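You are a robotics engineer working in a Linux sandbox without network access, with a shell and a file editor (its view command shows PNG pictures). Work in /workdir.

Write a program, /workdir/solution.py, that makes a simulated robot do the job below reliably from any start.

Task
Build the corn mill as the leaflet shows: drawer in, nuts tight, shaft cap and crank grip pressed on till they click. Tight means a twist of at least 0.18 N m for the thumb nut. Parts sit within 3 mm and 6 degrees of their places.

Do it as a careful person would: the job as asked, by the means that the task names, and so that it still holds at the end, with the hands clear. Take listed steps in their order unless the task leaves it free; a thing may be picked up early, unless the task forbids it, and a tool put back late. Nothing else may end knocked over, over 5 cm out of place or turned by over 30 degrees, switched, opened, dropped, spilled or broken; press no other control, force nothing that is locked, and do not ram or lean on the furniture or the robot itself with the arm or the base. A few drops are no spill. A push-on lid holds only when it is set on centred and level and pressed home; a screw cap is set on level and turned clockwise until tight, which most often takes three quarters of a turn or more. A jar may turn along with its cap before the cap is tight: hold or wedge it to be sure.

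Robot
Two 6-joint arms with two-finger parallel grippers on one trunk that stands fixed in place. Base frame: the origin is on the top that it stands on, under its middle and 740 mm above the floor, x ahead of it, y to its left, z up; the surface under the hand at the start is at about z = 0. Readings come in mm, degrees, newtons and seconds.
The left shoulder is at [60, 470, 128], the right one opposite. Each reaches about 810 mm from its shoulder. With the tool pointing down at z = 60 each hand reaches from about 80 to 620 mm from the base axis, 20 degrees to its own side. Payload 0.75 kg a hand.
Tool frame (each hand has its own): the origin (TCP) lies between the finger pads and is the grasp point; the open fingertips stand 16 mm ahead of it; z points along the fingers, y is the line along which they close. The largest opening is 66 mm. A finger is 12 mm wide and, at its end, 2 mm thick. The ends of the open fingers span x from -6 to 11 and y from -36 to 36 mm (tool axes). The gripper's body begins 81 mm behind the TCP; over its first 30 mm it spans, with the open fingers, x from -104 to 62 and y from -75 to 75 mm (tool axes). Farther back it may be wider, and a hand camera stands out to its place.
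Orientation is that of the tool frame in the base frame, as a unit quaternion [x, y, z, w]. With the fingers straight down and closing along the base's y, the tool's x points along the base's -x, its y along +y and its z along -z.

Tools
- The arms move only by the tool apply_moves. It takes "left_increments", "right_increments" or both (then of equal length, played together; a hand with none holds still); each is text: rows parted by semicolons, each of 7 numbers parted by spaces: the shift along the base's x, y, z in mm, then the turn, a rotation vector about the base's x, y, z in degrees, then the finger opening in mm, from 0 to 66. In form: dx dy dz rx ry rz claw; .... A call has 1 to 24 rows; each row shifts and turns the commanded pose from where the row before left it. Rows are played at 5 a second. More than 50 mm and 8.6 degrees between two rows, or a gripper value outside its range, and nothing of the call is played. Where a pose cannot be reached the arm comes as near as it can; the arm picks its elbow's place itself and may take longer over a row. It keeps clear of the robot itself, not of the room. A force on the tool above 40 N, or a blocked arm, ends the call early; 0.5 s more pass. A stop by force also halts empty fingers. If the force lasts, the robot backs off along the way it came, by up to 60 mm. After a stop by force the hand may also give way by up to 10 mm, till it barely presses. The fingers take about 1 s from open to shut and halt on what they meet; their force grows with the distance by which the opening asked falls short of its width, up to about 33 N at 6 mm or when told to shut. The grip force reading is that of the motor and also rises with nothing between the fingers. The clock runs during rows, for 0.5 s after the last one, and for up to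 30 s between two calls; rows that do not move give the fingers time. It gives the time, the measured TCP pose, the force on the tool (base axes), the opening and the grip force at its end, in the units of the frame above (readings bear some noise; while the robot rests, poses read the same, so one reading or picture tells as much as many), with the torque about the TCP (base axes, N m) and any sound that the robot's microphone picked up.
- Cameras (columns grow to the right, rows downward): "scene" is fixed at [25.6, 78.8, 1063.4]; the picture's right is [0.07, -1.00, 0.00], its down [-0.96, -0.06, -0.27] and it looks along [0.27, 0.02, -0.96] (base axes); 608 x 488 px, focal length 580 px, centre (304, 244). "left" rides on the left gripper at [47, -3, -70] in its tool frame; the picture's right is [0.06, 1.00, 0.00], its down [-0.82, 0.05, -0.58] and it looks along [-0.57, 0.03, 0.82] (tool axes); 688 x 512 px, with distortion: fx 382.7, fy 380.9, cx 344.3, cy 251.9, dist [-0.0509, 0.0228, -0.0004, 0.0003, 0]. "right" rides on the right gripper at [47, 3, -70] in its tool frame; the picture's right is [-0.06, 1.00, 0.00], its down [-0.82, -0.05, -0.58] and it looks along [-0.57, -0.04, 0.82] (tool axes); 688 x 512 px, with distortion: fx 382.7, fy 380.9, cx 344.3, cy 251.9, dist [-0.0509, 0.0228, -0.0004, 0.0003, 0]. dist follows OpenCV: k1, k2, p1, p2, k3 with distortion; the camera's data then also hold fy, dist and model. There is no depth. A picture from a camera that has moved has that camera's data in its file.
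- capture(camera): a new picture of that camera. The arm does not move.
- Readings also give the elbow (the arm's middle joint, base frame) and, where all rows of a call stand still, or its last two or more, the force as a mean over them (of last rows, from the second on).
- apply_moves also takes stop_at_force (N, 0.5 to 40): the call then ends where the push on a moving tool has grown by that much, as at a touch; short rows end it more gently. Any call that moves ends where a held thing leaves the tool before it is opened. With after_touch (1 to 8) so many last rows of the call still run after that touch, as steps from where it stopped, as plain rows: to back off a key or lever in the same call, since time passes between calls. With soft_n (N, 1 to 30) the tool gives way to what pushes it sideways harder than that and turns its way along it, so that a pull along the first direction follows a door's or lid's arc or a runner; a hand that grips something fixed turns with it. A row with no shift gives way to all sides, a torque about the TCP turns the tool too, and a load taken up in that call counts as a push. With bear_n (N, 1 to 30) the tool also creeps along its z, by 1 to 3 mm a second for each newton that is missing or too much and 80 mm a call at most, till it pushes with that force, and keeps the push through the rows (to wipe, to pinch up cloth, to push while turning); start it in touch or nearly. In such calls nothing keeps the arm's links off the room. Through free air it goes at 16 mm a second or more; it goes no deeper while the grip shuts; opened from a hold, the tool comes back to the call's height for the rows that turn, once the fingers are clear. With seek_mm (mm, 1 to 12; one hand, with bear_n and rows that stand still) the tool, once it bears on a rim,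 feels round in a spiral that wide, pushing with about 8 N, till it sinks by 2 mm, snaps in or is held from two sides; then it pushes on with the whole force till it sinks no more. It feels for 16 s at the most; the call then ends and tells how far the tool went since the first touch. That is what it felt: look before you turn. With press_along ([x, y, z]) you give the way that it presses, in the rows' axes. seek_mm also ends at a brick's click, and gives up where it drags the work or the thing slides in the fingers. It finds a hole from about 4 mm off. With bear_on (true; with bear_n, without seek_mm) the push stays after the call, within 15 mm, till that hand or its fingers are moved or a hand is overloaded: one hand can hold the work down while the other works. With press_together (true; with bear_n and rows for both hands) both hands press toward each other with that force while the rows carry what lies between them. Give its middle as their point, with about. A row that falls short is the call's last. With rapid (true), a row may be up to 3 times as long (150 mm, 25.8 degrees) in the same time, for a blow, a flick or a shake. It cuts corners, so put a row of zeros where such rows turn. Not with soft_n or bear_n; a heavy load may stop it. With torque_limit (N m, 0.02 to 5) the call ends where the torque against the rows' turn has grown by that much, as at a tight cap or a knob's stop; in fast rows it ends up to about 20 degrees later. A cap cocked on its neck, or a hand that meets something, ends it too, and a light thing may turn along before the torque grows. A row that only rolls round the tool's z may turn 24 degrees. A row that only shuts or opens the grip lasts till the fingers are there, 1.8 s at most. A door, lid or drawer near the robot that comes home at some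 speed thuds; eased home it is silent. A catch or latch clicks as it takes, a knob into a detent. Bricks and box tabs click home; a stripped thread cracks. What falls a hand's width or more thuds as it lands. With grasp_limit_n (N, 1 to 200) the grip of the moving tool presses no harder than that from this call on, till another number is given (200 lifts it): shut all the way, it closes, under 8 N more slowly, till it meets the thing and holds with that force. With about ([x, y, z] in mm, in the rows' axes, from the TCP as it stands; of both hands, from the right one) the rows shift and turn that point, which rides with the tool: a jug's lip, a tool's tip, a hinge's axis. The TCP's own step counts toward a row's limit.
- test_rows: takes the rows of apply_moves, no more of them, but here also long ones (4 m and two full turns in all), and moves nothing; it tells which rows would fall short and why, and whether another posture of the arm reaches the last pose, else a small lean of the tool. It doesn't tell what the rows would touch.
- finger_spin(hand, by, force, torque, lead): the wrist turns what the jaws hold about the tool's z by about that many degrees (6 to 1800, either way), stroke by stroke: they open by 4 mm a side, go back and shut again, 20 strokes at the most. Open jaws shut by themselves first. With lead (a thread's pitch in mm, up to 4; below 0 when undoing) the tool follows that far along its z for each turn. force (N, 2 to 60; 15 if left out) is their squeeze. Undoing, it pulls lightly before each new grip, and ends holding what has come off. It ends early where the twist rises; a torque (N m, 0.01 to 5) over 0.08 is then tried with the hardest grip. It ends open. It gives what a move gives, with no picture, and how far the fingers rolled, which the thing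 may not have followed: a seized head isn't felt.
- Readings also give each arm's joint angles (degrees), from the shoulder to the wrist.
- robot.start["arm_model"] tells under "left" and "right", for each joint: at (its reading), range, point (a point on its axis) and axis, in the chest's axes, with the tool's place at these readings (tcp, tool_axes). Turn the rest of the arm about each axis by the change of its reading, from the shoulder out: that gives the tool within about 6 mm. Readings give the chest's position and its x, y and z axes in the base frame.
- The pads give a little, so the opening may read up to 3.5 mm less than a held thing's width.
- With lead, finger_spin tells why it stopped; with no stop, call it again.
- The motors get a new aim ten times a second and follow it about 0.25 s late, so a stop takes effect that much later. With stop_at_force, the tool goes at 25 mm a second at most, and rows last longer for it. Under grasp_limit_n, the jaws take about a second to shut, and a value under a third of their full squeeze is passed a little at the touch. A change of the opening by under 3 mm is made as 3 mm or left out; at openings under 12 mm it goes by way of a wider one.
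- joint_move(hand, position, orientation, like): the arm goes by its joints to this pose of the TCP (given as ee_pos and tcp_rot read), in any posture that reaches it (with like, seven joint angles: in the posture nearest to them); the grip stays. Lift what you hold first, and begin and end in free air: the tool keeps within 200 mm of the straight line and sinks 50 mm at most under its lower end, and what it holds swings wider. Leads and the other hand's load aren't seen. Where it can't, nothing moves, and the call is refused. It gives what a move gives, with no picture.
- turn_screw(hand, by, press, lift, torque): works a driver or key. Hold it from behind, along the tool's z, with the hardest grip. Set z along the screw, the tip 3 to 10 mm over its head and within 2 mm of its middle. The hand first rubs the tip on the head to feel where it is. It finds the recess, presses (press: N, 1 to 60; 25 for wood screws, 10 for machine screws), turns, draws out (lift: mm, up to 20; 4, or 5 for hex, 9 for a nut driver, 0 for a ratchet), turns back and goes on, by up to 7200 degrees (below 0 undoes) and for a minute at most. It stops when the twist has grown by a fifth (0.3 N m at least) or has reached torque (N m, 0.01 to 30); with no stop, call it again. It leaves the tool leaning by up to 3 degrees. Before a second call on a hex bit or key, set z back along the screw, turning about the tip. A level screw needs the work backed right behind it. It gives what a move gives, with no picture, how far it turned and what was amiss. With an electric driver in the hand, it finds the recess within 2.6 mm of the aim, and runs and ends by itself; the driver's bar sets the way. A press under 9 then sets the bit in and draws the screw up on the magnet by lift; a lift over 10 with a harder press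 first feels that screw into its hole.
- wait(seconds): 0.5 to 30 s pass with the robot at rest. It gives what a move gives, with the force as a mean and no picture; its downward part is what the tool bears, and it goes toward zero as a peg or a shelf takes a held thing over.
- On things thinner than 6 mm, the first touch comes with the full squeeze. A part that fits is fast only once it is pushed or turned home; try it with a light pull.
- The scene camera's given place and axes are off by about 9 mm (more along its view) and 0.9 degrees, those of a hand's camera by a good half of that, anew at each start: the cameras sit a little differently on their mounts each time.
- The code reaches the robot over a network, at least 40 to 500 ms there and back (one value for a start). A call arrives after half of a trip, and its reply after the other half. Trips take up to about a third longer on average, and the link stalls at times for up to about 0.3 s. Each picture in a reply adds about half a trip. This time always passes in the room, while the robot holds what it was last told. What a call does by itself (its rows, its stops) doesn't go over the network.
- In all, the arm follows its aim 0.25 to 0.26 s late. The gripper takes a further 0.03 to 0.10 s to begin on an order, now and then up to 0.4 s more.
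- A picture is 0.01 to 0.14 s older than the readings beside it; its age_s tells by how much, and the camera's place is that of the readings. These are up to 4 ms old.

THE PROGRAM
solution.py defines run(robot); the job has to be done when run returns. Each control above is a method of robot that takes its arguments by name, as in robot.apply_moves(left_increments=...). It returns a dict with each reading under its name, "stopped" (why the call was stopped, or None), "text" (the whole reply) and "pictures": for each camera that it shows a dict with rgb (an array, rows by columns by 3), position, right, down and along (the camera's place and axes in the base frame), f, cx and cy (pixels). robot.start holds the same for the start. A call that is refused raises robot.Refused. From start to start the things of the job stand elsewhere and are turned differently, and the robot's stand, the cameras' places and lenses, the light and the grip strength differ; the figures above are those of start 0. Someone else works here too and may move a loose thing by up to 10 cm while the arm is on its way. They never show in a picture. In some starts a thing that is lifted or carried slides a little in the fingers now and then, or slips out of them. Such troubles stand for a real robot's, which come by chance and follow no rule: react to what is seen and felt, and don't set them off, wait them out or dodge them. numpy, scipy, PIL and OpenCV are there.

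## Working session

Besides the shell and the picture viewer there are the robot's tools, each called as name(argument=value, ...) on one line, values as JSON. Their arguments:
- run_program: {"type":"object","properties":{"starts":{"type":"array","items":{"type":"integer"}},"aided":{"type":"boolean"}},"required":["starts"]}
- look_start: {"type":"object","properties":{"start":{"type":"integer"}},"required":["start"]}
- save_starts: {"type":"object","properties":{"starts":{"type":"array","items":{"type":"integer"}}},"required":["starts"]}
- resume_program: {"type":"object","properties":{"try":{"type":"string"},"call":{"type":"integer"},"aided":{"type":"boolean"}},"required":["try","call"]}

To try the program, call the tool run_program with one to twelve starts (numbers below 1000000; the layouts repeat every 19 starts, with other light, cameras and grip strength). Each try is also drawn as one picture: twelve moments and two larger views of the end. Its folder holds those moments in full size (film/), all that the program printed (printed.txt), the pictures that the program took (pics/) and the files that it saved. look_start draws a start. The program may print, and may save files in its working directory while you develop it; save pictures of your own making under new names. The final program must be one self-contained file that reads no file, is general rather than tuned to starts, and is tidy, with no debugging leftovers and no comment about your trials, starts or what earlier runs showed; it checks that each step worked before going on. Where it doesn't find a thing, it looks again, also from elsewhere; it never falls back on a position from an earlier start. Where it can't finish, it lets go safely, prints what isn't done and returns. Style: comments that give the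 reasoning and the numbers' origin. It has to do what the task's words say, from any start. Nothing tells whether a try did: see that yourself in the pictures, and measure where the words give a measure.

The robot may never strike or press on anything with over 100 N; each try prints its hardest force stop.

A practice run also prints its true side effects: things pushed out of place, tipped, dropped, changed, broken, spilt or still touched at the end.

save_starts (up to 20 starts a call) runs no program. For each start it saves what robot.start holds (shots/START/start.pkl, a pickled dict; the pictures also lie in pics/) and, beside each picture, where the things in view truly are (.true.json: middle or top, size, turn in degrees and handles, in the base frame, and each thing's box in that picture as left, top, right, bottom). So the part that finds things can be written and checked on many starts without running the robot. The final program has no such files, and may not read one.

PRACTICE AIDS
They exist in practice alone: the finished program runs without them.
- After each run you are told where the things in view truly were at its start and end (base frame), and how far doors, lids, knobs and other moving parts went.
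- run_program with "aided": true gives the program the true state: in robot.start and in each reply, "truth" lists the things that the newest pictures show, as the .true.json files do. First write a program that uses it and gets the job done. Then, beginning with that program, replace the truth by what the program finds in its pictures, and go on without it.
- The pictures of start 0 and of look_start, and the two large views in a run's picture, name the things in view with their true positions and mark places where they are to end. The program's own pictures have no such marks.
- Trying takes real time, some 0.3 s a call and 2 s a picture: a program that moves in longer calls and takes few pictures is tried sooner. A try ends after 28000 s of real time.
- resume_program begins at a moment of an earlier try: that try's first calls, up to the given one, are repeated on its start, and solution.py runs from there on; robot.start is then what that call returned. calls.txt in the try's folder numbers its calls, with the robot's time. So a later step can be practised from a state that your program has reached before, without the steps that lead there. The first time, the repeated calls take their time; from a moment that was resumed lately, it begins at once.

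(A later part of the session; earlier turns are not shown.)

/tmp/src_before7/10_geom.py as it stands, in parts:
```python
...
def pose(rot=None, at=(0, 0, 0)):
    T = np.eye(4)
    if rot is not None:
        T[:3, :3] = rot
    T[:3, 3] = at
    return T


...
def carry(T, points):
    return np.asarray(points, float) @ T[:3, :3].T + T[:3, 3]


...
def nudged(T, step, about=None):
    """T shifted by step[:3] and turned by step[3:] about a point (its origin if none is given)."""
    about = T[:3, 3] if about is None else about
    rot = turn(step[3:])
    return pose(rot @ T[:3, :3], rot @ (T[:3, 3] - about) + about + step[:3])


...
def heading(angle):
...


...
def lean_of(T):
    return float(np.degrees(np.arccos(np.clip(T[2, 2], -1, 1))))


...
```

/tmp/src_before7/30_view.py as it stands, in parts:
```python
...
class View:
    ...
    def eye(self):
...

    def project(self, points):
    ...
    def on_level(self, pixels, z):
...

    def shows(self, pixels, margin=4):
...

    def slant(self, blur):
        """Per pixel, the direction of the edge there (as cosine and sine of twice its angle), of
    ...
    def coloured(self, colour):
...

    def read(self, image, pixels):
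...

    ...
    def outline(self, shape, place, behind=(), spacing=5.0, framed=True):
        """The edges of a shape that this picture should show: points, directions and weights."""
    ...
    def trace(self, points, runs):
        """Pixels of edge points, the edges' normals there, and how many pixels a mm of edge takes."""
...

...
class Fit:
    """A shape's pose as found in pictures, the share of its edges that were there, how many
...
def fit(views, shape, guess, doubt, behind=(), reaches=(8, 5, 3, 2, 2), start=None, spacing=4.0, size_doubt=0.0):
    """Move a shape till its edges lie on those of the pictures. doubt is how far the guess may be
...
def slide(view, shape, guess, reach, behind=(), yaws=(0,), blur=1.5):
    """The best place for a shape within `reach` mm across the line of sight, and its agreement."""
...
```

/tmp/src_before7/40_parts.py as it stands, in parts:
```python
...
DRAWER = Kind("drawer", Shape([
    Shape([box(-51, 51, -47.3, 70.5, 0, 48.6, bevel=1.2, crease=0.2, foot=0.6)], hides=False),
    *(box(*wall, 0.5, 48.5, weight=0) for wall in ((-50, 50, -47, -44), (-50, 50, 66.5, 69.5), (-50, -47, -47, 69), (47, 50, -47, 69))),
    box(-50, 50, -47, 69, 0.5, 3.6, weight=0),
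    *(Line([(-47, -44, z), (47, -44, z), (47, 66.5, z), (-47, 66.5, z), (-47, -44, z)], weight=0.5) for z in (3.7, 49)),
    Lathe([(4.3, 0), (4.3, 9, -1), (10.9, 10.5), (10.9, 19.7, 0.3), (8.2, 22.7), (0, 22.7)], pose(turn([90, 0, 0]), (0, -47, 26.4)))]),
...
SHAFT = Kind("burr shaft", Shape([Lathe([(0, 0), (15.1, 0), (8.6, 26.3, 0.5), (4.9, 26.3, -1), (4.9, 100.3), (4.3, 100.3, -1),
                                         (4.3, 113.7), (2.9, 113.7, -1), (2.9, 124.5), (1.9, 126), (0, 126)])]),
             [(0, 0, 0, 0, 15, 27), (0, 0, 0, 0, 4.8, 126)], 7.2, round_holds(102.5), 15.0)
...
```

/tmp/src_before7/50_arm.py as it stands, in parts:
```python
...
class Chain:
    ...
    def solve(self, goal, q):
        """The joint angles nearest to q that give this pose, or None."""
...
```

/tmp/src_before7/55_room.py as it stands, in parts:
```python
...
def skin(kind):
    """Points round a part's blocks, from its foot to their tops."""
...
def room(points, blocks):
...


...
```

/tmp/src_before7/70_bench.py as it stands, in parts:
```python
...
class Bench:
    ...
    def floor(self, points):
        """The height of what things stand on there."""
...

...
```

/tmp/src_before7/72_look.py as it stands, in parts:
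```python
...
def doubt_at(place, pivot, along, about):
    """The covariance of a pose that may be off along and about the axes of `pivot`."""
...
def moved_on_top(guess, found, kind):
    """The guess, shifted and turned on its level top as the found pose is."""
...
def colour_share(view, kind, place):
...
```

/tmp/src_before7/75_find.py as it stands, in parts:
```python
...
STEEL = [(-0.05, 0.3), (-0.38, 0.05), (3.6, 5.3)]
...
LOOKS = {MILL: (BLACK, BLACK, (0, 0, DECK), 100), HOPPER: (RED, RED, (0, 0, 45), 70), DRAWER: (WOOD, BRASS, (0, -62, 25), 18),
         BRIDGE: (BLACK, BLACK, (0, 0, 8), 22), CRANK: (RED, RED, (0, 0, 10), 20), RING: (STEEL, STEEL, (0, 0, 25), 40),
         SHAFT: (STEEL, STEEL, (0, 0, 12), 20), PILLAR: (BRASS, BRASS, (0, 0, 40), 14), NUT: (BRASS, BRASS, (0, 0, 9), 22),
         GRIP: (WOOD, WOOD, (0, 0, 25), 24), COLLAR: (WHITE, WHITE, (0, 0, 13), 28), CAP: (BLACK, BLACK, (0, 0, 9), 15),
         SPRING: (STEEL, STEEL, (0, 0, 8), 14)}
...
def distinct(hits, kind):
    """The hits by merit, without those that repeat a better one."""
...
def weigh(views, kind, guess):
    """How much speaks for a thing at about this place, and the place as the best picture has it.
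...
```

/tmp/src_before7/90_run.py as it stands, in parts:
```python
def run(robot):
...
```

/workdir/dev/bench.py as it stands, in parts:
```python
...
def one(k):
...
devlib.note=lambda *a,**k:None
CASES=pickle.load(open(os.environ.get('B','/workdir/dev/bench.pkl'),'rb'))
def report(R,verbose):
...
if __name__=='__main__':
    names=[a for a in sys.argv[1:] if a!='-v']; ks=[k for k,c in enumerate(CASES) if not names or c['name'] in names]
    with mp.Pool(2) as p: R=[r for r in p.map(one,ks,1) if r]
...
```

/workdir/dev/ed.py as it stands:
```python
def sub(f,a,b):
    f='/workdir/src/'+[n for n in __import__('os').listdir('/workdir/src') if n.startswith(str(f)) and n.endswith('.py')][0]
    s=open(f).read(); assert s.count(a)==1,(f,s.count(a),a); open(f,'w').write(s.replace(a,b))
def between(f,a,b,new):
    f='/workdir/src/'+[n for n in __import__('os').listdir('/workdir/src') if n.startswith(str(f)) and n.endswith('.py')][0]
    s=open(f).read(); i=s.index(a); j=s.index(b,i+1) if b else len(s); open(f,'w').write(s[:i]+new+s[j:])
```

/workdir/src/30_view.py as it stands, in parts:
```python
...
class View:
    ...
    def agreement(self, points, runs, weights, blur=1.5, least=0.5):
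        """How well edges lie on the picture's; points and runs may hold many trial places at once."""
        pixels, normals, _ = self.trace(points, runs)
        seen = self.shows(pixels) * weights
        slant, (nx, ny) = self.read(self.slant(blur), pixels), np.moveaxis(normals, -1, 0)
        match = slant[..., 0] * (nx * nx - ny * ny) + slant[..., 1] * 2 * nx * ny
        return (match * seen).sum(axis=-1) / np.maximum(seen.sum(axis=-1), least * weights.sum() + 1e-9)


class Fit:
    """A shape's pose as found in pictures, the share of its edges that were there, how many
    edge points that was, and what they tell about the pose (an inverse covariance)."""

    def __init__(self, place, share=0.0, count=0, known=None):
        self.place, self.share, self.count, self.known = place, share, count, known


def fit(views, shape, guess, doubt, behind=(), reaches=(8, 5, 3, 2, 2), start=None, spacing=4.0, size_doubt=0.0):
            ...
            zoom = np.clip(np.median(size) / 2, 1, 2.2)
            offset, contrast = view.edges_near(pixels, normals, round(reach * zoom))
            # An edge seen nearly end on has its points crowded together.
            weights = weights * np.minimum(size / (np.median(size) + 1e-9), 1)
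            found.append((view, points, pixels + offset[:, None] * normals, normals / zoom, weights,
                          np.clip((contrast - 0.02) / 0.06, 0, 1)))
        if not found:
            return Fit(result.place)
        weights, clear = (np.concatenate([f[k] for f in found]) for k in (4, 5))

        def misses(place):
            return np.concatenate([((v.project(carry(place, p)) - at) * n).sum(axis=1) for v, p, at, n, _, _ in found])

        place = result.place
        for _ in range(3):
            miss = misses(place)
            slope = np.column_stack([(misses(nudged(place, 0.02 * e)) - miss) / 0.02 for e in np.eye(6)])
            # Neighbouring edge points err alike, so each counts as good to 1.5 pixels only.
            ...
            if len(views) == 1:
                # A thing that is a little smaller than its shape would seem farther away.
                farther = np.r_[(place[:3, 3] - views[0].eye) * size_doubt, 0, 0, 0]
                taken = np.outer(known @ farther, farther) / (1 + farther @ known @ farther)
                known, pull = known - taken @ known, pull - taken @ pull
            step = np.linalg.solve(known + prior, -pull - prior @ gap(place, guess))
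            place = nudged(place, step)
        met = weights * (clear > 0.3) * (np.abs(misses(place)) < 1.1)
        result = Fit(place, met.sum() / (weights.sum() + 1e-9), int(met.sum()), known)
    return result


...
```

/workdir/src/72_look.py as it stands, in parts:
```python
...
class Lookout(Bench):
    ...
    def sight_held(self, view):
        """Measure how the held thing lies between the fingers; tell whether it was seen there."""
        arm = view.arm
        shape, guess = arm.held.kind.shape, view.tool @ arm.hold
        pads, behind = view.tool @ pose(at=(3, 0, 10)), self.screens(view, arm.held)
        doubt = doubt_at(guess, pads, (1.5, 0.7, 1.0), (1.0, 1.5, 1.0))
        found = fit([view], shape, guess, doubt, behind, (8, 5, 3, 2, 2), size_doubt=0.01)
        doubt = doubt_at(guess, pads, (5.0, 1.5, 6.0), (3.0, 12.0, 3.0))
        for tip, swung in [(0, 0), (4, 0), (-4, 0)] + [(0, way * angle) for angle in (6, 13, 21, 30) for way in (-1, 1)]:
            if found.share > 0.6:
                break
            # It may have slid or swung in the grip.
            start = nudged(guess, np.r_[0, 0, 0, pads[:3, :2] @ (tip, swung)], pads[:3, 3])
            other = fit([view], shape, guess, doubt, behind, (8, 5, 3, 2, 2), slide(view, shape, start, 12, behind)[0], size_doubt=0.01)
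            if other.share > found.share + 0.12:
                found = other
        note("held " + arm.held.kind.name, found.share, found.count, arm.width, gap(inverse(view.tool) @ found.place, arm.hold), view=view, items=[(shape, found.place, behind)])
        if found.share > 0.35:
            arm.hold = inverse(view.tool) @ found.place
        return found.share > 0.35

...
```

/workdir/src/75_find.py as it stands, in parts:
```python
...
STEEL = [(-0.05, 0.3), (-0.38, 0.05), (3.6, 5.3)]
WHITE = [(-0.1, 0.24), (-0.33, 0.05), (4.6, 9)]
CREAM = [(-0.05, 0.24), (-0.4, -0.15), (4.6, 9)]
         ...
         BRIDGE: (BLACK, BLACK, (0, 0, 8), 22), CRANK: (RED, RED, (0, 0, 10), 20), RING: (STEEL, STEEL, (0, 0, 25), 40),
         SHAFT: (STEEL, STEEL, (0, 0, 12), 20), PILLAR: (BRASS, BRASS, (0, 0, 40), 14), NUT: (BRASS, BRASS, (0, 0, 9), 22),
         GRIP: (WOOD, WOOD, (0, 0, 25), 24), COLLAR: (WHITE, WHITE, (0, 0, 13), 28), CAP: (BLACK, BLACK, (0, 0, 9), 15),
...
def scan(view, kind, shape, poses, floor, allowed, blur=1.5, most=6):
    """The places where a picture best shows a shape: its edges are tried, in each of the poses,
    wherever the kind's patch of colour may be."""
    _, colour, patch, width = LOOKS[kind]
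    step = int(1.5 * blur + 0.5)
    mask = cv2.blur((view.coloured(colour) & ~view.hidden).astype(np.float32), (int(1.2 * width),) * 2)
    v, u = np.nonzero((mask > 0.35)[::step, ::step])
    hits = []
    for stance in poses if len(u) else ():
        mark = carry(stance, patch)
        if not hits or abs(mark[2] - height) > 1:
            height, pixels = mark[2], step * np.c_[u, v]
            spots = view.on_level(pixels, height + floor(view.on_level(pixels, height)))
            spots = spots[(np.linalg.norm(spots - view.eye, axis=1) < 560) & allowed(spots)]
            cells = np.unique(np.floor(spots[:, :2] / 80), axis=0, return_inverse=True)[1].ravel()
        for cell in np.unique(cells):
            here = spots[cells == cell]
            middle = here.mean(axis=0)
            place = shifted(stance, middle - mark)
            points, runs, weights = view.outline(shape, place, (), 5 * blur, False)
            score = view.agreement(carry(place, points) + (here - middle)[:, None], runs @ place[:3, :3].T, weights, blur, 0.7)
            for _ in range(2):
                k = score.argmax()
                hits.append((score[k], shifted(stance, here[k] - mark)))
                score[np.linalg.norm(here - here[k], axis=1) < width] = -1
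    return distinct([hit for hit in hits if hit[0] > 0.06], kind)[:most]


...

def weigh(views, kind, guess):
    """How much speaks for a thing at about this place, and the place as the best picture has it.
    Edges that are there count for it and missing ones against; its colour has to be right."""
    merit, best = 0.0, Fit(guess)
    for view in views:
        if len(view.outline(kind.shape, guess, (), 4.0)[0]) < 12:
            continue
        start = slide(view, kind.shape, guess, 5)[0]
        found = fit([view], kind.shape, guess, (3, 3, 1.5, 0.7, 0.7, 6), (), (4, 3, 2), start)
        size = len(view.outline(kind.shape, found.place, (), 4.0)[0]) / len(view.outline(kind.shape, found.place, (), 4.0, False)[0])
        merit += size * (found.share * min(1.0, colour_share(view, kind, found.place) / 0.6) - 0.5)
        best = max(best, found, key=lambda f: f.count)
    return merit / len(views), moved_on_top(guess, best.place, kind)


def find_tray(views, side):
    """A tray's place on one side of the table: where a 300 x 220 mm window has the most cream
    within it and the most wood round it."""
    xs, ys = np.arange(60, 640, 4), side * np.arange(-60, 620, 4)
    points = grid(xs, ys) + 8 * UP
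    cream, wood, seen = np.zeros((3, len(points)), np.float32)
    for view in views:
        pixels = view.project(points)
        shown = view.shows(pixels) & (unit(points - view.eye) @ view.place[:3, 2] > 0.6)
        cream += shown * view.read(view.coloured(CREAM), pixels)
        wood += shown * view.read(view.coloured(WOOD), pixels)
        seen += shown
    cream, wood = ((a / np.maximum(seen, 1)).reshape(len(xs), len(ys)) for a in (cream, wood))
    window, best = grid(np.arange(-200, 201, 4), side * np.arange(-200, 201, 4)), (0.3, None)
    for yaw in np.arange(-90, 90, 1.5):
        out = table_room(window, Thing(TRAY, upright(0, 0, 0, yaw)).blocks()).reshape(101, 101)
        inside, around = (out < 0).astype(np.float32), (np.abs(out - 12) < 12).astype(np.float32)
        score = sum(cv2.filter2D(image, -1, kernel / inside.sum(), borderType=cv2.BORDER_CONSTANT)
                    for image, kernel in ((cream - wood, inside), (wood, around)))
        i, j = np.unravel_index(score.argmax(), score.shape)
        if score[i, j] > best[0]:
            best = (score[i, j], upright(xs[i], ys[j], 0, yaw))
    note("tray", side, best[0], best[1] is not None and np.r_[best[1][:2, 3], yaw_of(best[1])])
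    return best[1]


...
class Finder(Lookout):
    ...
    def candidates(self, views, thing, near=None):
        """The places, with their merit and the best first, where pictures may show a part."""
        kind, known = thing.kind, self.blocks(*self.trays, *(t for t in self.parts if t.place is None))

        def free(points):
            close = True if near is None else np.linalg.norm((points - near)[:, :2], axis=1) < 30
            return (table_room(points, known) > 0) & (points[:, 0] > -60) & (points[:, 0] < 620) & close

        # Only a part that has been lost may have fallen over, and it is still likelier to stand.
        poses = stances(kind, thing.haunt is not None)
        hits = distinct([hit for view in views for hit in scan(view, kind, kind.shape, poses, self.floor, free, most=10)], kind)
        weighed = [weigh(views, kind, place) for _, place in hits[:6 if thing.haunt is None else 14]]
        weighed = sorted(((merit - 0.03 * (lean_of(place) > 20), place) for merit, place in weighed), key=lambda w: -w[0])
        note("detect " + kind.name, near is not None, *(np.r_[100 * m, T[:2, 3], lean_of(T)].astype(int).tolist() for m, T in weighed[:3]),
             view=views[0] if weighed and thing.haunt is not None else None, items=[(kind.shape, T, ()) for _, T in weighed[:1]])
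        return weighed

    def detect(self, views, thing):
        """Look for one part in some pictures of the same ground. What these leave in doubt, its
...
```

```bash
cd /workdir/dev; cat > /tmp/e1.py <<'E'
import sys; sys.path.insert(0,'/workdir/dev')
from ed import *
sub(30,'''    """A shape's pose as found in pictures, the share of its edges that were there, how many
    edge points that was, and what they tell about the pose (an inverse covariance)."""

    def __init__(self, place, share=0.0, count=0, known=None):
        self.place, self.share, self.count, self.known = place, share, count, known
''','''    """A shape's pose as found in pictures, the share of its edges that were there, how many
    edge points that was, what they tell about the pose (an inverse covariance), and the share
    among the edges that run in the least well met direction."""

    def __init__(self, place, share=0.0, count=0, known=None, least=0.0):
        self.place, self.share, self.count, self.known, self.least = place, share, count, known, least
''')
sub(30,'''        weights, clear = (np.concatenate([f[k] for f in found]) for k in (4, 5))
''','''        normals, weights, clear = (np.concatenate([f[k] for f in found]) for k in (3, 4, 5))
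''')
sub(30,'''        result = Fit(place, met.sum() / (weights.sum() + 1e-9), int(met.sum()), known)
''','''        part, whole = (normals.T @ (normals * w[:, None]) for w in (met, weights + 1e-6))
        least = np.linalg.eigvals(np.linalg.solve(whole + 1e-6 * np.eye(2), part)).real.min()
        result = Fit(place, met.sum() / (weights.sum() + 1e-9), int(met.sum()), known, least)
''')
sub(72,'''            if other.share > found.share + 0.12:
                found = other
''','''            # Swung out of sight, a few edges would make a large share; so more of them must be met.
            if other.share > found.share + 0.12 and other.count > found.count:
                found = other
''')
sub(75,'''WHITE = [''','''SHINY = [(-0.05, 0.56), (-0.72, 0.05), (3.6, 5.3)]    # steel that may mirror the table
WHITE = [''')
sub(75,'SHAFT: (STEEL, STEEL,','SHAFT: (SHINY, SHINY,')
sub(75,'''    v, u = np.nonzero((mask > 0.35)[::step, ::step])
''','''    edgy = cv2.dilate(np.linalg.norm(view.slant(blur), axis=2) * ~view.hidden, np.ones((int(3 * width),) * 2))
    v, u = np.nonzero(((mask > 0.35) & (edgy > 0.25))[::step, ::step])
''')
E
python3 /tmp/e1.py; cat > /tmp/t.py <<'E'
import sys; sys.path.insert(0,'/workdir/dev')
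from bench import *
import cProfile,pstats
ks=[k for k,c in enumerate(CASES) if c['name']=='burr shaft' and c['truth']]
print(ks)
def f():
    for k in ks[:3]:
        r=one(k); print(k,CASES[k]['close'],round(r['t'],1),[(int(100*m),int(j[0]),int(j[1])) for m,T,j in r['W'][:4]])
cProfile.run('f()','/tmp/p'); pstats.Stats('/tmp/p').sort_stats('cumtime').print_stats(14)
E
OMP_NUM_THREADS=1 python3 /tmp/t.py | cut -c1-150 | grep -v "^$"
```

```text
[39, 40, 41, 42, 43, 44, 45, 46, 47, 48, 49, 50, 51, 52, 53, 54, 55, 56, 57, 58, 59, 60, 61, 62, 65, 66, 125, 126, 127, 128, 129, 130, 131, 132, 133, 
39 False 99.8 [(10, 6, 5), (4, 94, 5), (-1, 290, 5), (-2, 7, 5)]
40 True 2.6 [(11, 5, 5), (-4, 18, 5), (-11, 15, 5), (-15, 15, 5)]
41 True 4.8 [(-12, 8, 5), (-13, 17, 5), (-18, 111, 5), (-19, 20, 5)]
Fri Jan  1 18:28:23 2027    /tmp/p
         12634772 function calls (12634637 primitive calls) in 107.438 seconds
   Ordered by: cumulative time
   List reduced from 288 to 14 due to restriction <14>
   ncalls  tottime  percall  cumtime  percall filename:lineno(function)
        1    0.000    0.000  107.487  107.487 {built-in method builtins.exec}
        1    0.000    0.000  107.487  107.487 <string>:1(<module>)
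        1    0.002    0.002  107.487  107.487 /tmp/t.py:6(f)
        3    0.000    0.000  107.485   35.828 /workdir/dev/bench.py:19(one)
        3    0.006    0.002  107.232   35.744 /workdir/src/75_find.py:193(candidates)
        6    6.874    1.146  105.344   17.557 /workdir/src/75_find.py:48(scan)
     8089    3.209    0.000   83.936    0.010 /workdir/src/30_view.py:128(agreement)
     8332    6.368    0.001   64.709    0.008 /workdir/src/30_view.py:106(trace)
    30934   30.130    0.001   37.128    0.001 /workdir/src/30_view.py:24(project)
   198210   18.717    0.000   18.717    0.000 {method 'reduce' of 'numpy.ufunc' objects}
    25245   10.543    0.000   13.919    0.001 /workdir/src/30_view.py:72(read)
    89145    2.675    0.000   12.925    0.000 /workdir/src/10_geom.py:58(unit)
     8743    0.317    0.000   12.658    0.001 /workdir/src/30_view.py:94(outline)
```

```bash
cd /workdir/dev; cat > /tmp/e1.py <<'E'
import sys; sys.path.insert(0,'/workdir/dev')
from ed import *
sub(30,'''        """How well edges lie on the picture's; points and runs may hold many trial places at once."""
        pixels, normals, _ = self.trace(points, runs)
        seen = self.shows(pixels) * weights
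        slant, (nx, ny) = self.read(self.slant(blur), pixels), np.moveaxis(normals, -1, 0)
''','''        """How well edges lie on the picture's; `points` may hold many nearby trial places at once."""
        pixels, (nx, ny) = self.project(points), self.trace(points if points.ndim == 2 else points.mean(axis=0), runs)[1].T
        seen, slant = self.shows(pixels) * weights, self.read(self.slant(blur), pixels)
''')
sub(75,'SHAFT: (SHINY, SHINY,','SHAFT: (SHINY, STEEL,')
between(75,'''    _, colour, patch, width = LOOKS[kind]
    step''','''        for cell in np.unique''','''    _, colour, patch, width = LOOKS[kind]
    step, hits, height = int(1.5 * blur + 0.5), [], np.inf
    edgy = cv2.dilate(np.linalg.norm(view.slant(blur), axis=2) * ~view.hidden, np.ones((3 * width, 3 * width))) > 0.25
    for stance in poses:
        mark = carry(stance, patch)
        if abs(mark[2] - height) > 1:
            # The cone of the standing shaft mirrors the table.
            mask = view.coloured(SHINY if kind is SHAFT and lean_of(stance) < 1 else colour) & ~view.hidden
            v, u = np.nonzero((edgy & (cv2.blur(mask.astype(np.float32), (int(1.2 * width),) * 2) > 0.35))[::step, ::step])
            if not len(u):
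                continue
            height, pixels = mark[2], step * np.c_[u, v]
            spots = view.on_level(pixels, height + floor(view.on_level(pixels, height)))
            spots = spots[(np.linalg.norm(spots - view.eye, axis=1) < 560) & allowed(spots)]
            cells = np.unique(np.floor(spots[:, :2] / 80), axis=0, return_inverse=True)[1].ravel()
''')
between(75,'def weigh(','def find_tray','''def weigh(views, kind, guess, reach=5.0):
    """How much speaks for a thing at about this place, and the place as the best picture has it.
    Edges that are there count for it and missing ones against; its colour has to be right. The
    straight edge of something else is met in one direction only, which also counts against it."""
    merit, best = 0.0, Fit(guess)
    for view in views:
        if len(view.outline(kind.shape, guess, (), 4.0)[0]) < 12:
            continue
        start = slide(view, kind.shape, guess, reach)[0]
        found = fit([view], kind.shape, guess, (3, 3, 1.5, 0.7, 0.7, 6), (), (4, 3, 2), start)
        size = len(view.outline(kind.shape, found.place, (), 4.0)[0]) / len(view.outline(kind.shape, found.place, (), 4.0, False)[0])
        share = min(found.share, found.least + 0.2)
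        merit += size * (share * min(1.0, colour_share(view, kind, found.place) / 0.6) - 0.5)
        best = max(best, found, key=lambda f: f.count)
    return merit / len(views), moved_on_top(guess, best.place, kind)


def propped(views, kind, place):
    """The best merit and place for a part that lies about there with one end on something, such
    as a tray's 12 mm rim."""
    middle = carry(place, (0, 0, 0) if kind is DRAWER else skin(kind).mean(axis=0))
    fits = []
    for tilt in [np.zeros(3)] + [7 * heading(a) for a in range(0, 360, 90)]:
        start = nudged(place, np.r_[0, 0, 3, tilt], middle)
        doubt = doubt_at(place, pose(at=middle), (6, 6, 5), (8, 8, 8))
        fits.append(fit(views, kind.shape, place, doubt, (), (10, 8, 6, 4, 3), start))
    return weigh(views, kind, max(fits, key=lambda f: f.share).place)


''')
sub(75,'''        weighed = sorted(((merit - 0.03 * (lean_of(place) > 20), place) for merit, place in weighed), key=lambda w: -w[0])
''','''        weighed = sorted(((merit - 0.03 * (lean_of(place) > 20), place) for merit, place in weighed), key=lambda w: -w[0])
        if thing.haunt is not None and weighed and weighed[0][0] < 0.2:
            others = [propped(views, kind, place) for _, place in distinct(weighed, kind)[:3]]
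            weighed = sorted(weighed + [(merit - 0.06, place) for merit, place in others], key=lambda w: -w[0])
        weighed = [w for w in weighed if room(carry(w[1], skin(kind)), known) > -8]
''')
E
python3 /tmp/e1.py; python3 - <<'E'
import re
s=open('/workdir/dev/bench.py').read()
s=s.replace("ks=[k for k,c in enumerate(CASES) if not names or c['name'] in names]","ks=[k for k,c in enumerate(CASES) if not names or c['name'] in names][::int(os.environ.get('K',1))]")
open('/workdir/dev/bench.py','w').write(s)
E
time OMP_NUM_THREADS=1 timeout 560 python3 bench.py -v "burr shaft" | cut -c1-110
```

```text
39 45 913 burr shaft 0 T 10:d4/-2 7:d7/5 -1:d126/5 tilt [90, 90]
40 45 920 burr shaft 1 T 21:d3/-0 8:d6/5 -8:d27/5 tilt [90, 90]
41 45 926 burr shaft 1 T -13:d8/5 -14:d2/5 -16:d91/5 tilt [90, 90]
42 45 931 burr shaft 0 T 4:d7/5 1:d2/0 -3:d151/5 tilt [90, 90]
43 45 936 burr shaft 1 T -0:d3/5 -8:d16/3 -10:d13/5 tilt [90, 90]
44 45 940 burr shaft 1 T -24:d76/5 -25:d75/9 -25:d61/7 tilt [90, 90]
45 45 944 burr shaft 0 T 0:d6/1 -6:d257/5 -6:d294/4 tilt [90, 90]
46 45 961 burr shaft 0 T -14:d403/2 -15:d284/5 -15:d119/5 tilt [90, 90]
47 45 1426 burr shaft 0 T 7:d5/-1 2:d5/2 -0:d360/-0 tilt [96, 96]
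48 45 1431 burr shaft 1 T -18:d276/-1 -22:d276/-1 -23:d324/-9 tilt [96, 96]
49 45 1436 burr shaft 1 T -20:d287/-1 -21:d275/-1 -21:d287/7 tilt [96, 96]
50 45 1440 burr shaft 0 T 5:d6/-3 3:d5/-1 -3:d169/-1 tilt [96, 96]
51 45 1444 burr shaft 1 T -20:d410/-1 -24:d308/-1 -25:d310/-1 tilt [96, 96]
52 45 1449 burr shaft 1 T -23:d180/-1 -27:d190/-4 -28:d168/-1 tilt [96, 96]
53 45 1453 burr shaft 0 T 4:d6/1 4:d4/-1 -6:d249/-1 tilt [96, 96]
54 45 1466 burr shaft 0 T 3:d6/-1 -1:d6/-1 -4:d297/-1 tilt [96, 96]
55 45 1707 burr shaft 0 T 31:d3/0 1:d381/95 -7:d258/95 tilt [0, 0]
56 45 1712 burr shaft 1 T -25:d301/0 -26:d341/95 -27:d316/95 tilt [0, 0]
57 45 1716 burr shaft 1 T -21:d277/95 -22:d277/98 -26:d334/95 tilt [0, 0]
58 45 1720 burr shaft 0 T 20:d3/0 17:d5/0 -5:d194/95 tilt [0, 0]
59 45 1725 burr shaft 1 T -22:d244/95 -24:d276/95 -25:d207/95 tilt [0, 0]
60 45 1729 burr shaft 1 T -22:d232/95 -24:d237/95 -24:d247/95 tilt [0, 0]
61 45 1733 burr shaft 0 T 22:d3/0 0:d186/95 -1:d221/95 tilt [0, 0]
62 45 1753 burr shaft 0 T 11:d2/0 8:d4/4 -1:d328/95 tilt [0, 0]
65 46 130 burr shaft 0 T 29:d4/0 -18:d161/95 -20:d78/95 tilt [0, 0]
66 46 137 burr shaft 1 T 24:d3/0 -17:d72/95 -19:d76/95 tilt [0, 0]
125 47 424 burr shaft 0 T 11:d5/1 1:d7/5 -10:d214/-90 tilt [90, 90]
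126 47 431 burr shaft 1 T 15:d5/1 9:d11/8 5:d14/5 tilt [90, 90]
127 47 464 burr shaft 0 T 32:d3/0 -8:d113/0 -12:d109/95 tilt [0, 0]
128 47 469 burr shaft 1 T -15:d100/95 -17:d103/95 -17:d101/95 tilt [0, 0]
129 47 473 burr shaft 1 T -13:d126/95 -15:d110/95 -16:d112/95 tilt [0, 0]
130 47 480 burr shaft 0 T 27:d4/0 -2:d171/95 -12:d107/95 tilt [0, 0]
131 47 487 burr shaft 1 T -15:d143/95 -16:d98/95 -17:d100/95 tilt [0, 0]
132 47 494 burr shaft 1 T 15:d3/0 8:d14/7 8:d3/1 tilt [0, 0]
133 47 500 burr shaft 0 T 19:d3/0 14:d2/2 4:d17/7 tilt [0, 0]
134 47 513 burr shaft 0 T 17:d3/0 12:d5/2 -7:d82/95 tilt [0, 0]
burr shaft 0 true [0, 2, 4, 4, 4, 7, 10, 10, 10, 17, 18, 19] n17 missed 1 false [0, 0, 0, 0] err [6. 6. 7.]
burr shaft 1 true [-12, 0, 14, 15, 20, 24] n6 missed 12 false [-13, -12, -11, -8] err [3. 5. 8.]
time 9.017329725954268
real	2m44.415s
user	5m14.894s
sys	0m8.603s
```

```bash
cd /workdir/dev; time OMP_NUM_THREADS=1 timeout 570 python3 bench.py -v hopper "crank grip" pillar "shaft cap" spring collar bridge "thumb nut" crank "ring burr" > /tmp/o.txt; grep -v "^[0-9]" /tmp/o.txt; grep "^[0-9]" /tmp/o.txt | awk '{f=0; for(i=1;i<=NF;i++) if($i ~ /:d/){split($i,a,":"); if(a[1]<12) f=1; break}} f' | cut -c1-100
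```

```text
bridge 0 true [24, 41, 46, 48] n4 missed 0 false [-30, -19, 0, 0] err [2. 4. 6.]
bridge 1 true [21, 25, 46, 48] n4 missed 0 false [-40, -36, -15] err [2. 4. 6.]
collar 0 true [24, 24, 25, 32, 35] n5 missed 0 false [-8, -2, 0, 32] err [4. 4. 5.]
collar 1 true [20, 24, 24, 24, 24] n5 missed 0 false [-29, 37] err [4. 4. 4.]
crank 0 true [14, 20, 20, 21, 23, 27, 29] n7 missed 0 false [-23, -9, 23, 30] err [3. 3. 3.]
crank 1 true [5, 12, 13, 15, 20, 20, 25] n7 missed 0 false [-28, -27, 11, 29] err [3. 4. 4.]
crank grip 0 true [-10, -9, 18, 26, 27, 28] n6 missed 0 false [-10, -10, -8, 22] err [3. 5. 9.]
crank grip 1 true [6, 8, 18, 23, 27, 35] n6 missed 1 false [-29, -20, -19, 22] err [3. 3. 3.]
hopper 0 true [8, 16, 23, 28, 32] n5 missed 1 false [25, 27, 30, 30] err [2. 3. 4.]
hopper 1 true [25, 27, 29, 29, 29, 34] n6 missed 0 false [24, 24, 26, 26] err [4. 4. 5.]
pillar 0 true [23, 34, 36, 40, 43] n5 missed 0 false [-27, -23, 22, 33] err [3. 3. 4.]
pillar 1 true [9, 18, 40, 42, 43] n5 missed 0 false [-29, -27, 32, 37] err [3. 3. 4.]
ring burr 0 true [29, 31, 40] n3 missed 0 false [-8, -4, 1, 5] err [3. 3. 5.]
ring burr 1 true [20, 25, 32] n3 missed 0 false [-29, -19, 1, 3] err [3. 3. 6.]
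shaft cap 0 true [9, 21, 41, 49, 49] n5 missed 1 false [-19] err [3. 3. 4.]
shaft cap 1 true [20, 40, 46, 46, 49] n5 missed 1 false [0] err [3. 3. 4.]
spring 0 true [4, 20, 24, 25, 41, 41, 45] n7 missed 0 false [-7, 3, 4, 36] err [3. 4. 4.]
spring 1 true [15, 19, 19, 21, 21, 25, 25] n7 missed 0 false [20] err [3. 3. 5.]
thumb nut 0 true [31, 36] n2 missed 0 false [-29, 12] err [2. 2.]
thumb nut 1 true [18, 20] n2 missed 0 false [14] err [2. 3.]
time 3.5166472625109106
18 45 485 crank grip 1 T -29:d327/9 -31:d334/-1 -32:d318/10 tilt [80, 80]
19 45 489 crank grip 0 T 2:d12/-71 -3:d25/-1 -4:d17/-80 tilt [80, 80]
34 45 791 crank 1 T 6:d3/-0 4:d3/0 -10:d10/-0 tilt [90, 90]
73 46 347 crank grip 0 T -9:d8/100 -10:d5/10 -11:d6/10 tilt [80, 80]
74 46 354 crank grip 1 T 6:d2/10 3:d3/8 -7:d6/-80 tilt [80, 80]
76 46 386 crank grip 1 T 8:d2/0 3:d1/1 -27:d4/90 tilt [0, 0]
89 46 809 shaft cap 0 T 9:d2/-0 3:d2/-90 2:d2/2 tilt [90, 90]
102 46 1008 hopper 1 - 6:d999/0 -0:d999/0 -14:d999/0 tilt []
106 46 1082 hopper 1 - 6:d999/0 1:d999/0 -16:d999/0 tilt []
121 47 322 spring 0 T 5:d265/-0 5:d4/-0 4:d265/-0 tilt [90, 90]
149 47 862 hopper 0 T 9:d3/0 -5:d9/10 -9:d4/-100 tilt [170, 170]
153 47 887 hopper 0 T -7:d33/-95 -9:d67/-95 -11:d85/-95 tilt [170, 170]
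156 47 1564 pillar 1 T 10:d3/-6 2:d4/-0 1:d4/-3 tilt [90, 0]
161 47 1696 thumb nut 0 - -29:d999/0 -32:d999/0 -32:d999/0 tilt []
166 48 232 ring burr 0 - 1:d999/0 -2:d999/0 -3:d999/0 tilt []
167 48 236 ring burr 1 - 3:d999/0 -13:d999/0 -29:d999/0 tilt []
168 48 241 ring burr 1 - -20:d999/0 -23:d999/0 -26:d999/0 tilt []
169 48 245 ring burr 0 - 6:d999/0 0:d999/0 -16:d999/0 tilt []
170 48 250 ring burr 1 - 2:d999/0 0:d999/0 -29:d999/0 tilt []
178 48 354 hopper 0 - 8:d999/0 8:d999/0 -6:d999/0 tilt []
183 48 375 hopper 0 - 9:d999/0 -1:d999/0 -3:d999/0 tilt []
real	4m35.468s
user	8m56.494s
sys	0m6.229s
```

```bash
cd /workdir; sed -n 110,136p runs/026_start48/notes.txt | cut -c1-130; sed -n 418,432p runs/026_start47/notes.txt | cut -c1-130; sed -n 199,206p runs/026_start46/notes.txt | cut -c1-130; S=330 C=4 P=160 python3 dev/dbg.py 026_start48 0236_ 0250_ 0273_ ; cp /tmp/a.png /tmp/b.png;  S=330 C=4 P=220 python3 dev/dbg.py 026_start47 1650_ 0300_; cp /tmp/a.png /tmp/c.png; S=330 C=4 P=220 python3 dev/dbg.py 026_start46 0813_ ; python3 -c "
import cv2,numpy as np
W=np.zeros((660,1320,3),'uint8')
for f,y,x in (('b',0,0),('a',0,990),('c',330,0)):
    i=cv2.imread(f'/tmp/{f}.png')[:330,:1320-x]; W[y:y+i.shape[0],x:x+i.shape[1]]=i
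cv2.imwrite('/tmp/a.png',W)"
```

```text
228 FELL ring burr unseen
228 == STATE fell ring burr 228 t 420.30
232 detect ring burr False [1, 370, 27, 0] [-1, 161, -136, 89] [-3, 182, -121, 89]
236 detect ring burr True [-12, 370, 28, 0] [-29, 349, 41, 89] [-31, 374, 44, 89]
241 detect ring burr True [-18, 169, -160, 89] [-22, 161, -148, 89] [-24, 207, -157, 89]
245 detect ring burr False [5, 371, 28, 0] [-9, 127, -161, 89] [-12, 313, -159, 89]
250 detect ring burr True [1, 370, 28, 0] [-29, 372, 12, 89] [-29, 349, 37, 89]
251 STOOD ring burr unseen
251 ## DROP pillar
254 sight pillar 0.66 71 [-2.2 0.7 0.0 -0.0 0.0 -0.0] 0.56
265 FELL pillar unseen
265 == STATE fell pillar 265 t 483.20
269 detect pillar False [22, 371, -222, 89] [21, 324, -160, 89] [-10, 336, -175, 89]
273 detect pillar True [32, 325, -161, 89] [17, 372, -222, 89] [-1, 335, -173, 89]
273 righting pillar right inf False
273 TROUBLE the fallen pillar cannot be taken
273 righting pillar right inf False
273 TROUBLE the fallen pillar cannot be taken
273 righting pillar right inf False
273 TROUBLE the fallen pillar cannot be taken
273 righting pillar right inf False
273 TROUBLE the fallen pillar cannot be taken
273 righting pillar right inf False
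273 TROUBLE the fallen pillar cannot be taken
273 righting pillar right inf False
273 TROUBLE the fallen pillar cannot be taken
273 FAILED pillar the fallen pillar cannot be taken
1598 detect pillar True [40, 300, 16, 0] [-27, 293, 19, 89] [-28, 365, -8, 89]
1599 STOOD pillar [300.0 13.0 39.0] tilt 180 yaw 25.00 [0.0, 78.0]
1599 ## DROP crank grip
1602 sight crank grip 0.85 76 [-0.1 2.0 -0.0 -0.0 -0.0 -0.0] 0.68
1616 held crank grip 0.77 57 28.40 [0.2 -0.1 -0.1 0.1 -0.2 -0.0]
1622 put -0.48 [-0.8 -1.8 15.4]
1630 sight crank grip 0.86 67 [0.4 0.4 0.0 -0.0 0.0 0.0] 0.99
1642 FELL crank grip unseen
1642 == STATE fell crank grip 1642 t 3978.60
1646 detect crank grip False [19, 251, 0, 89] [-10, 160, -196, 180] [-11, 301, 35, 79]
1650 detect crank grip True [17, 252, 0, 89] [-10, 255, -33, 79] [-17, 259, -7, 79]
1650 righting crank grip left inf False
1650 righting crank grip right inf False
1650 TROUBLE the fallen crank grip cannot be taken
1650 righting crank grip left inf False
791 ## DROP shaft cap
794 sight shaft cap 1.00 45 [-0.1 0.6 -0.0 0.0 -0.0 0.0] 0.98
805 FELL shaft cap [130.0 188.0 9.0] tilt 90 yaw -144.00 [-2.0, 21.0]
805 == STATE fell shaft cap 805 t 1742.60
809 detect shaft cap False [9, 125, 195, 89] [3, 130, 186, 0] [2, 123, 187, 89]
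813 detect shaft cap True [21, 126, 192, 89] [3, 124, 184, 89] [1, 136, 190, 89]
813 righting shaft cap left inf False
813 TROUBLE the fallen shaft cap cannot be taken
3 (330, 990, 3)
2 (330, 660, 3)
1 (329, 330, 3)
```

View /tmp/a.png

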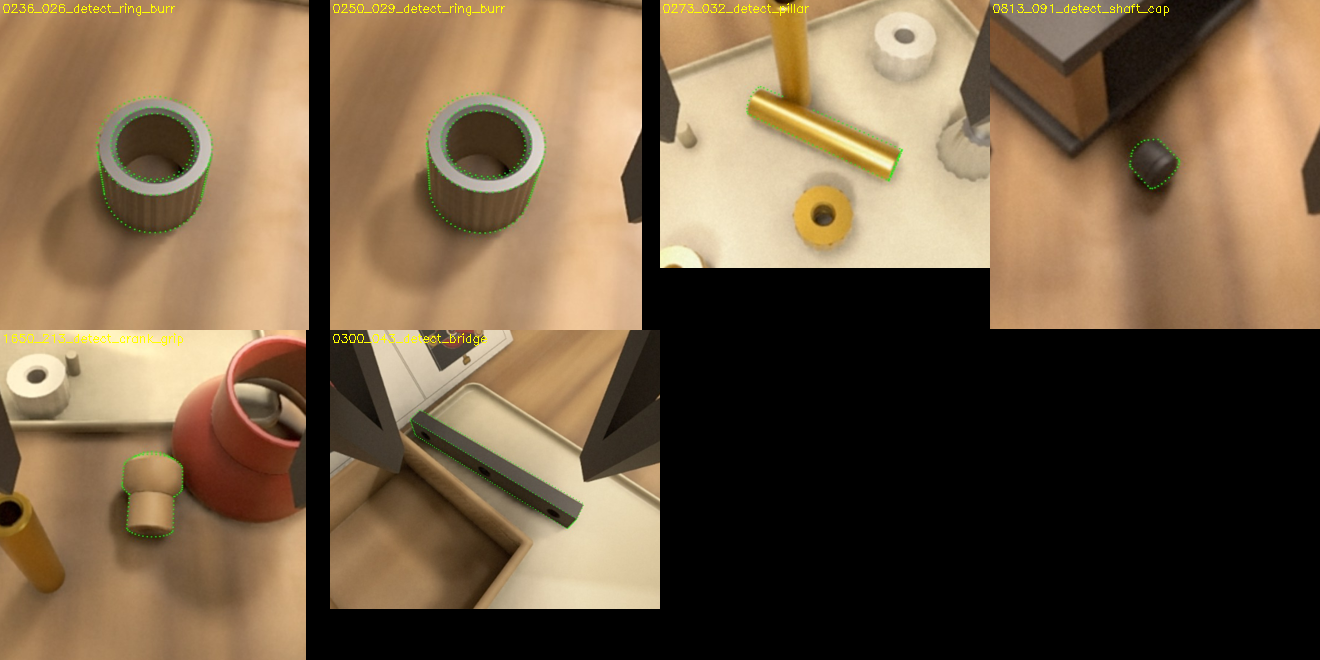

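```bash
cd /workdir; ls runs/027_start62/pics | grep right.png | tail -12 | tr '\n' ' '; python3 - <<'E'
import cv2,glob,numpy as np,json
fs=sorted(glob.glob('/workdir/runs/027_start62/pics/*right.png'),key=lambda f:int(f.split('/')[-1].split('_')[0]))
g=lambda f:(255*(cv2.imread(f)[::-1,::-1]/255.)**2.2).astype('uint8')
a=cv2.imread(sorted(glob.glob('/workdir/runs/027_start62/film/*'))[-3]); print(sorted(glob.glob('/workdir/runs/027_start62/film/*')),a.shape)
cv2.imwrite('/tmp/a.png',np.hstack([g(fs[-2]),g(fs[-4])]))
E
```

```text
485_right.png 497_right.png 527_right.png 539_right.png 566_right.png 579_right.png 605_right.png 618_right.png 719_right.png 733_right.png 874_right.png 884_right.png ['/workdir/runs/027_start62/film/00_0s.png', '/workdir/runs/027_start62/film/01_52s.png', '/workdir/runs/027_start62/film/02_116s.png', '/workdir/runs/027_start62/film/03_200s.png', '/workdir/runs/027_start62/film/04_309s.png', '/workdir/runs/027_start62/film/05_475s.png', '/workdir/runs/027_start62/film/06_659s.png', '/workdir/runs/027_start62/film/07_907s.png', '/workdir/runs/027_start62/film/08_1116s.png', '/workdir/runs/027_start62/film/09_1376s.png', '/workdir/runs/027_start62/film/10_1609s.png', '/workdir/runs/027_start62/film/11_1923s.png'] (400, 640, 3)
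```

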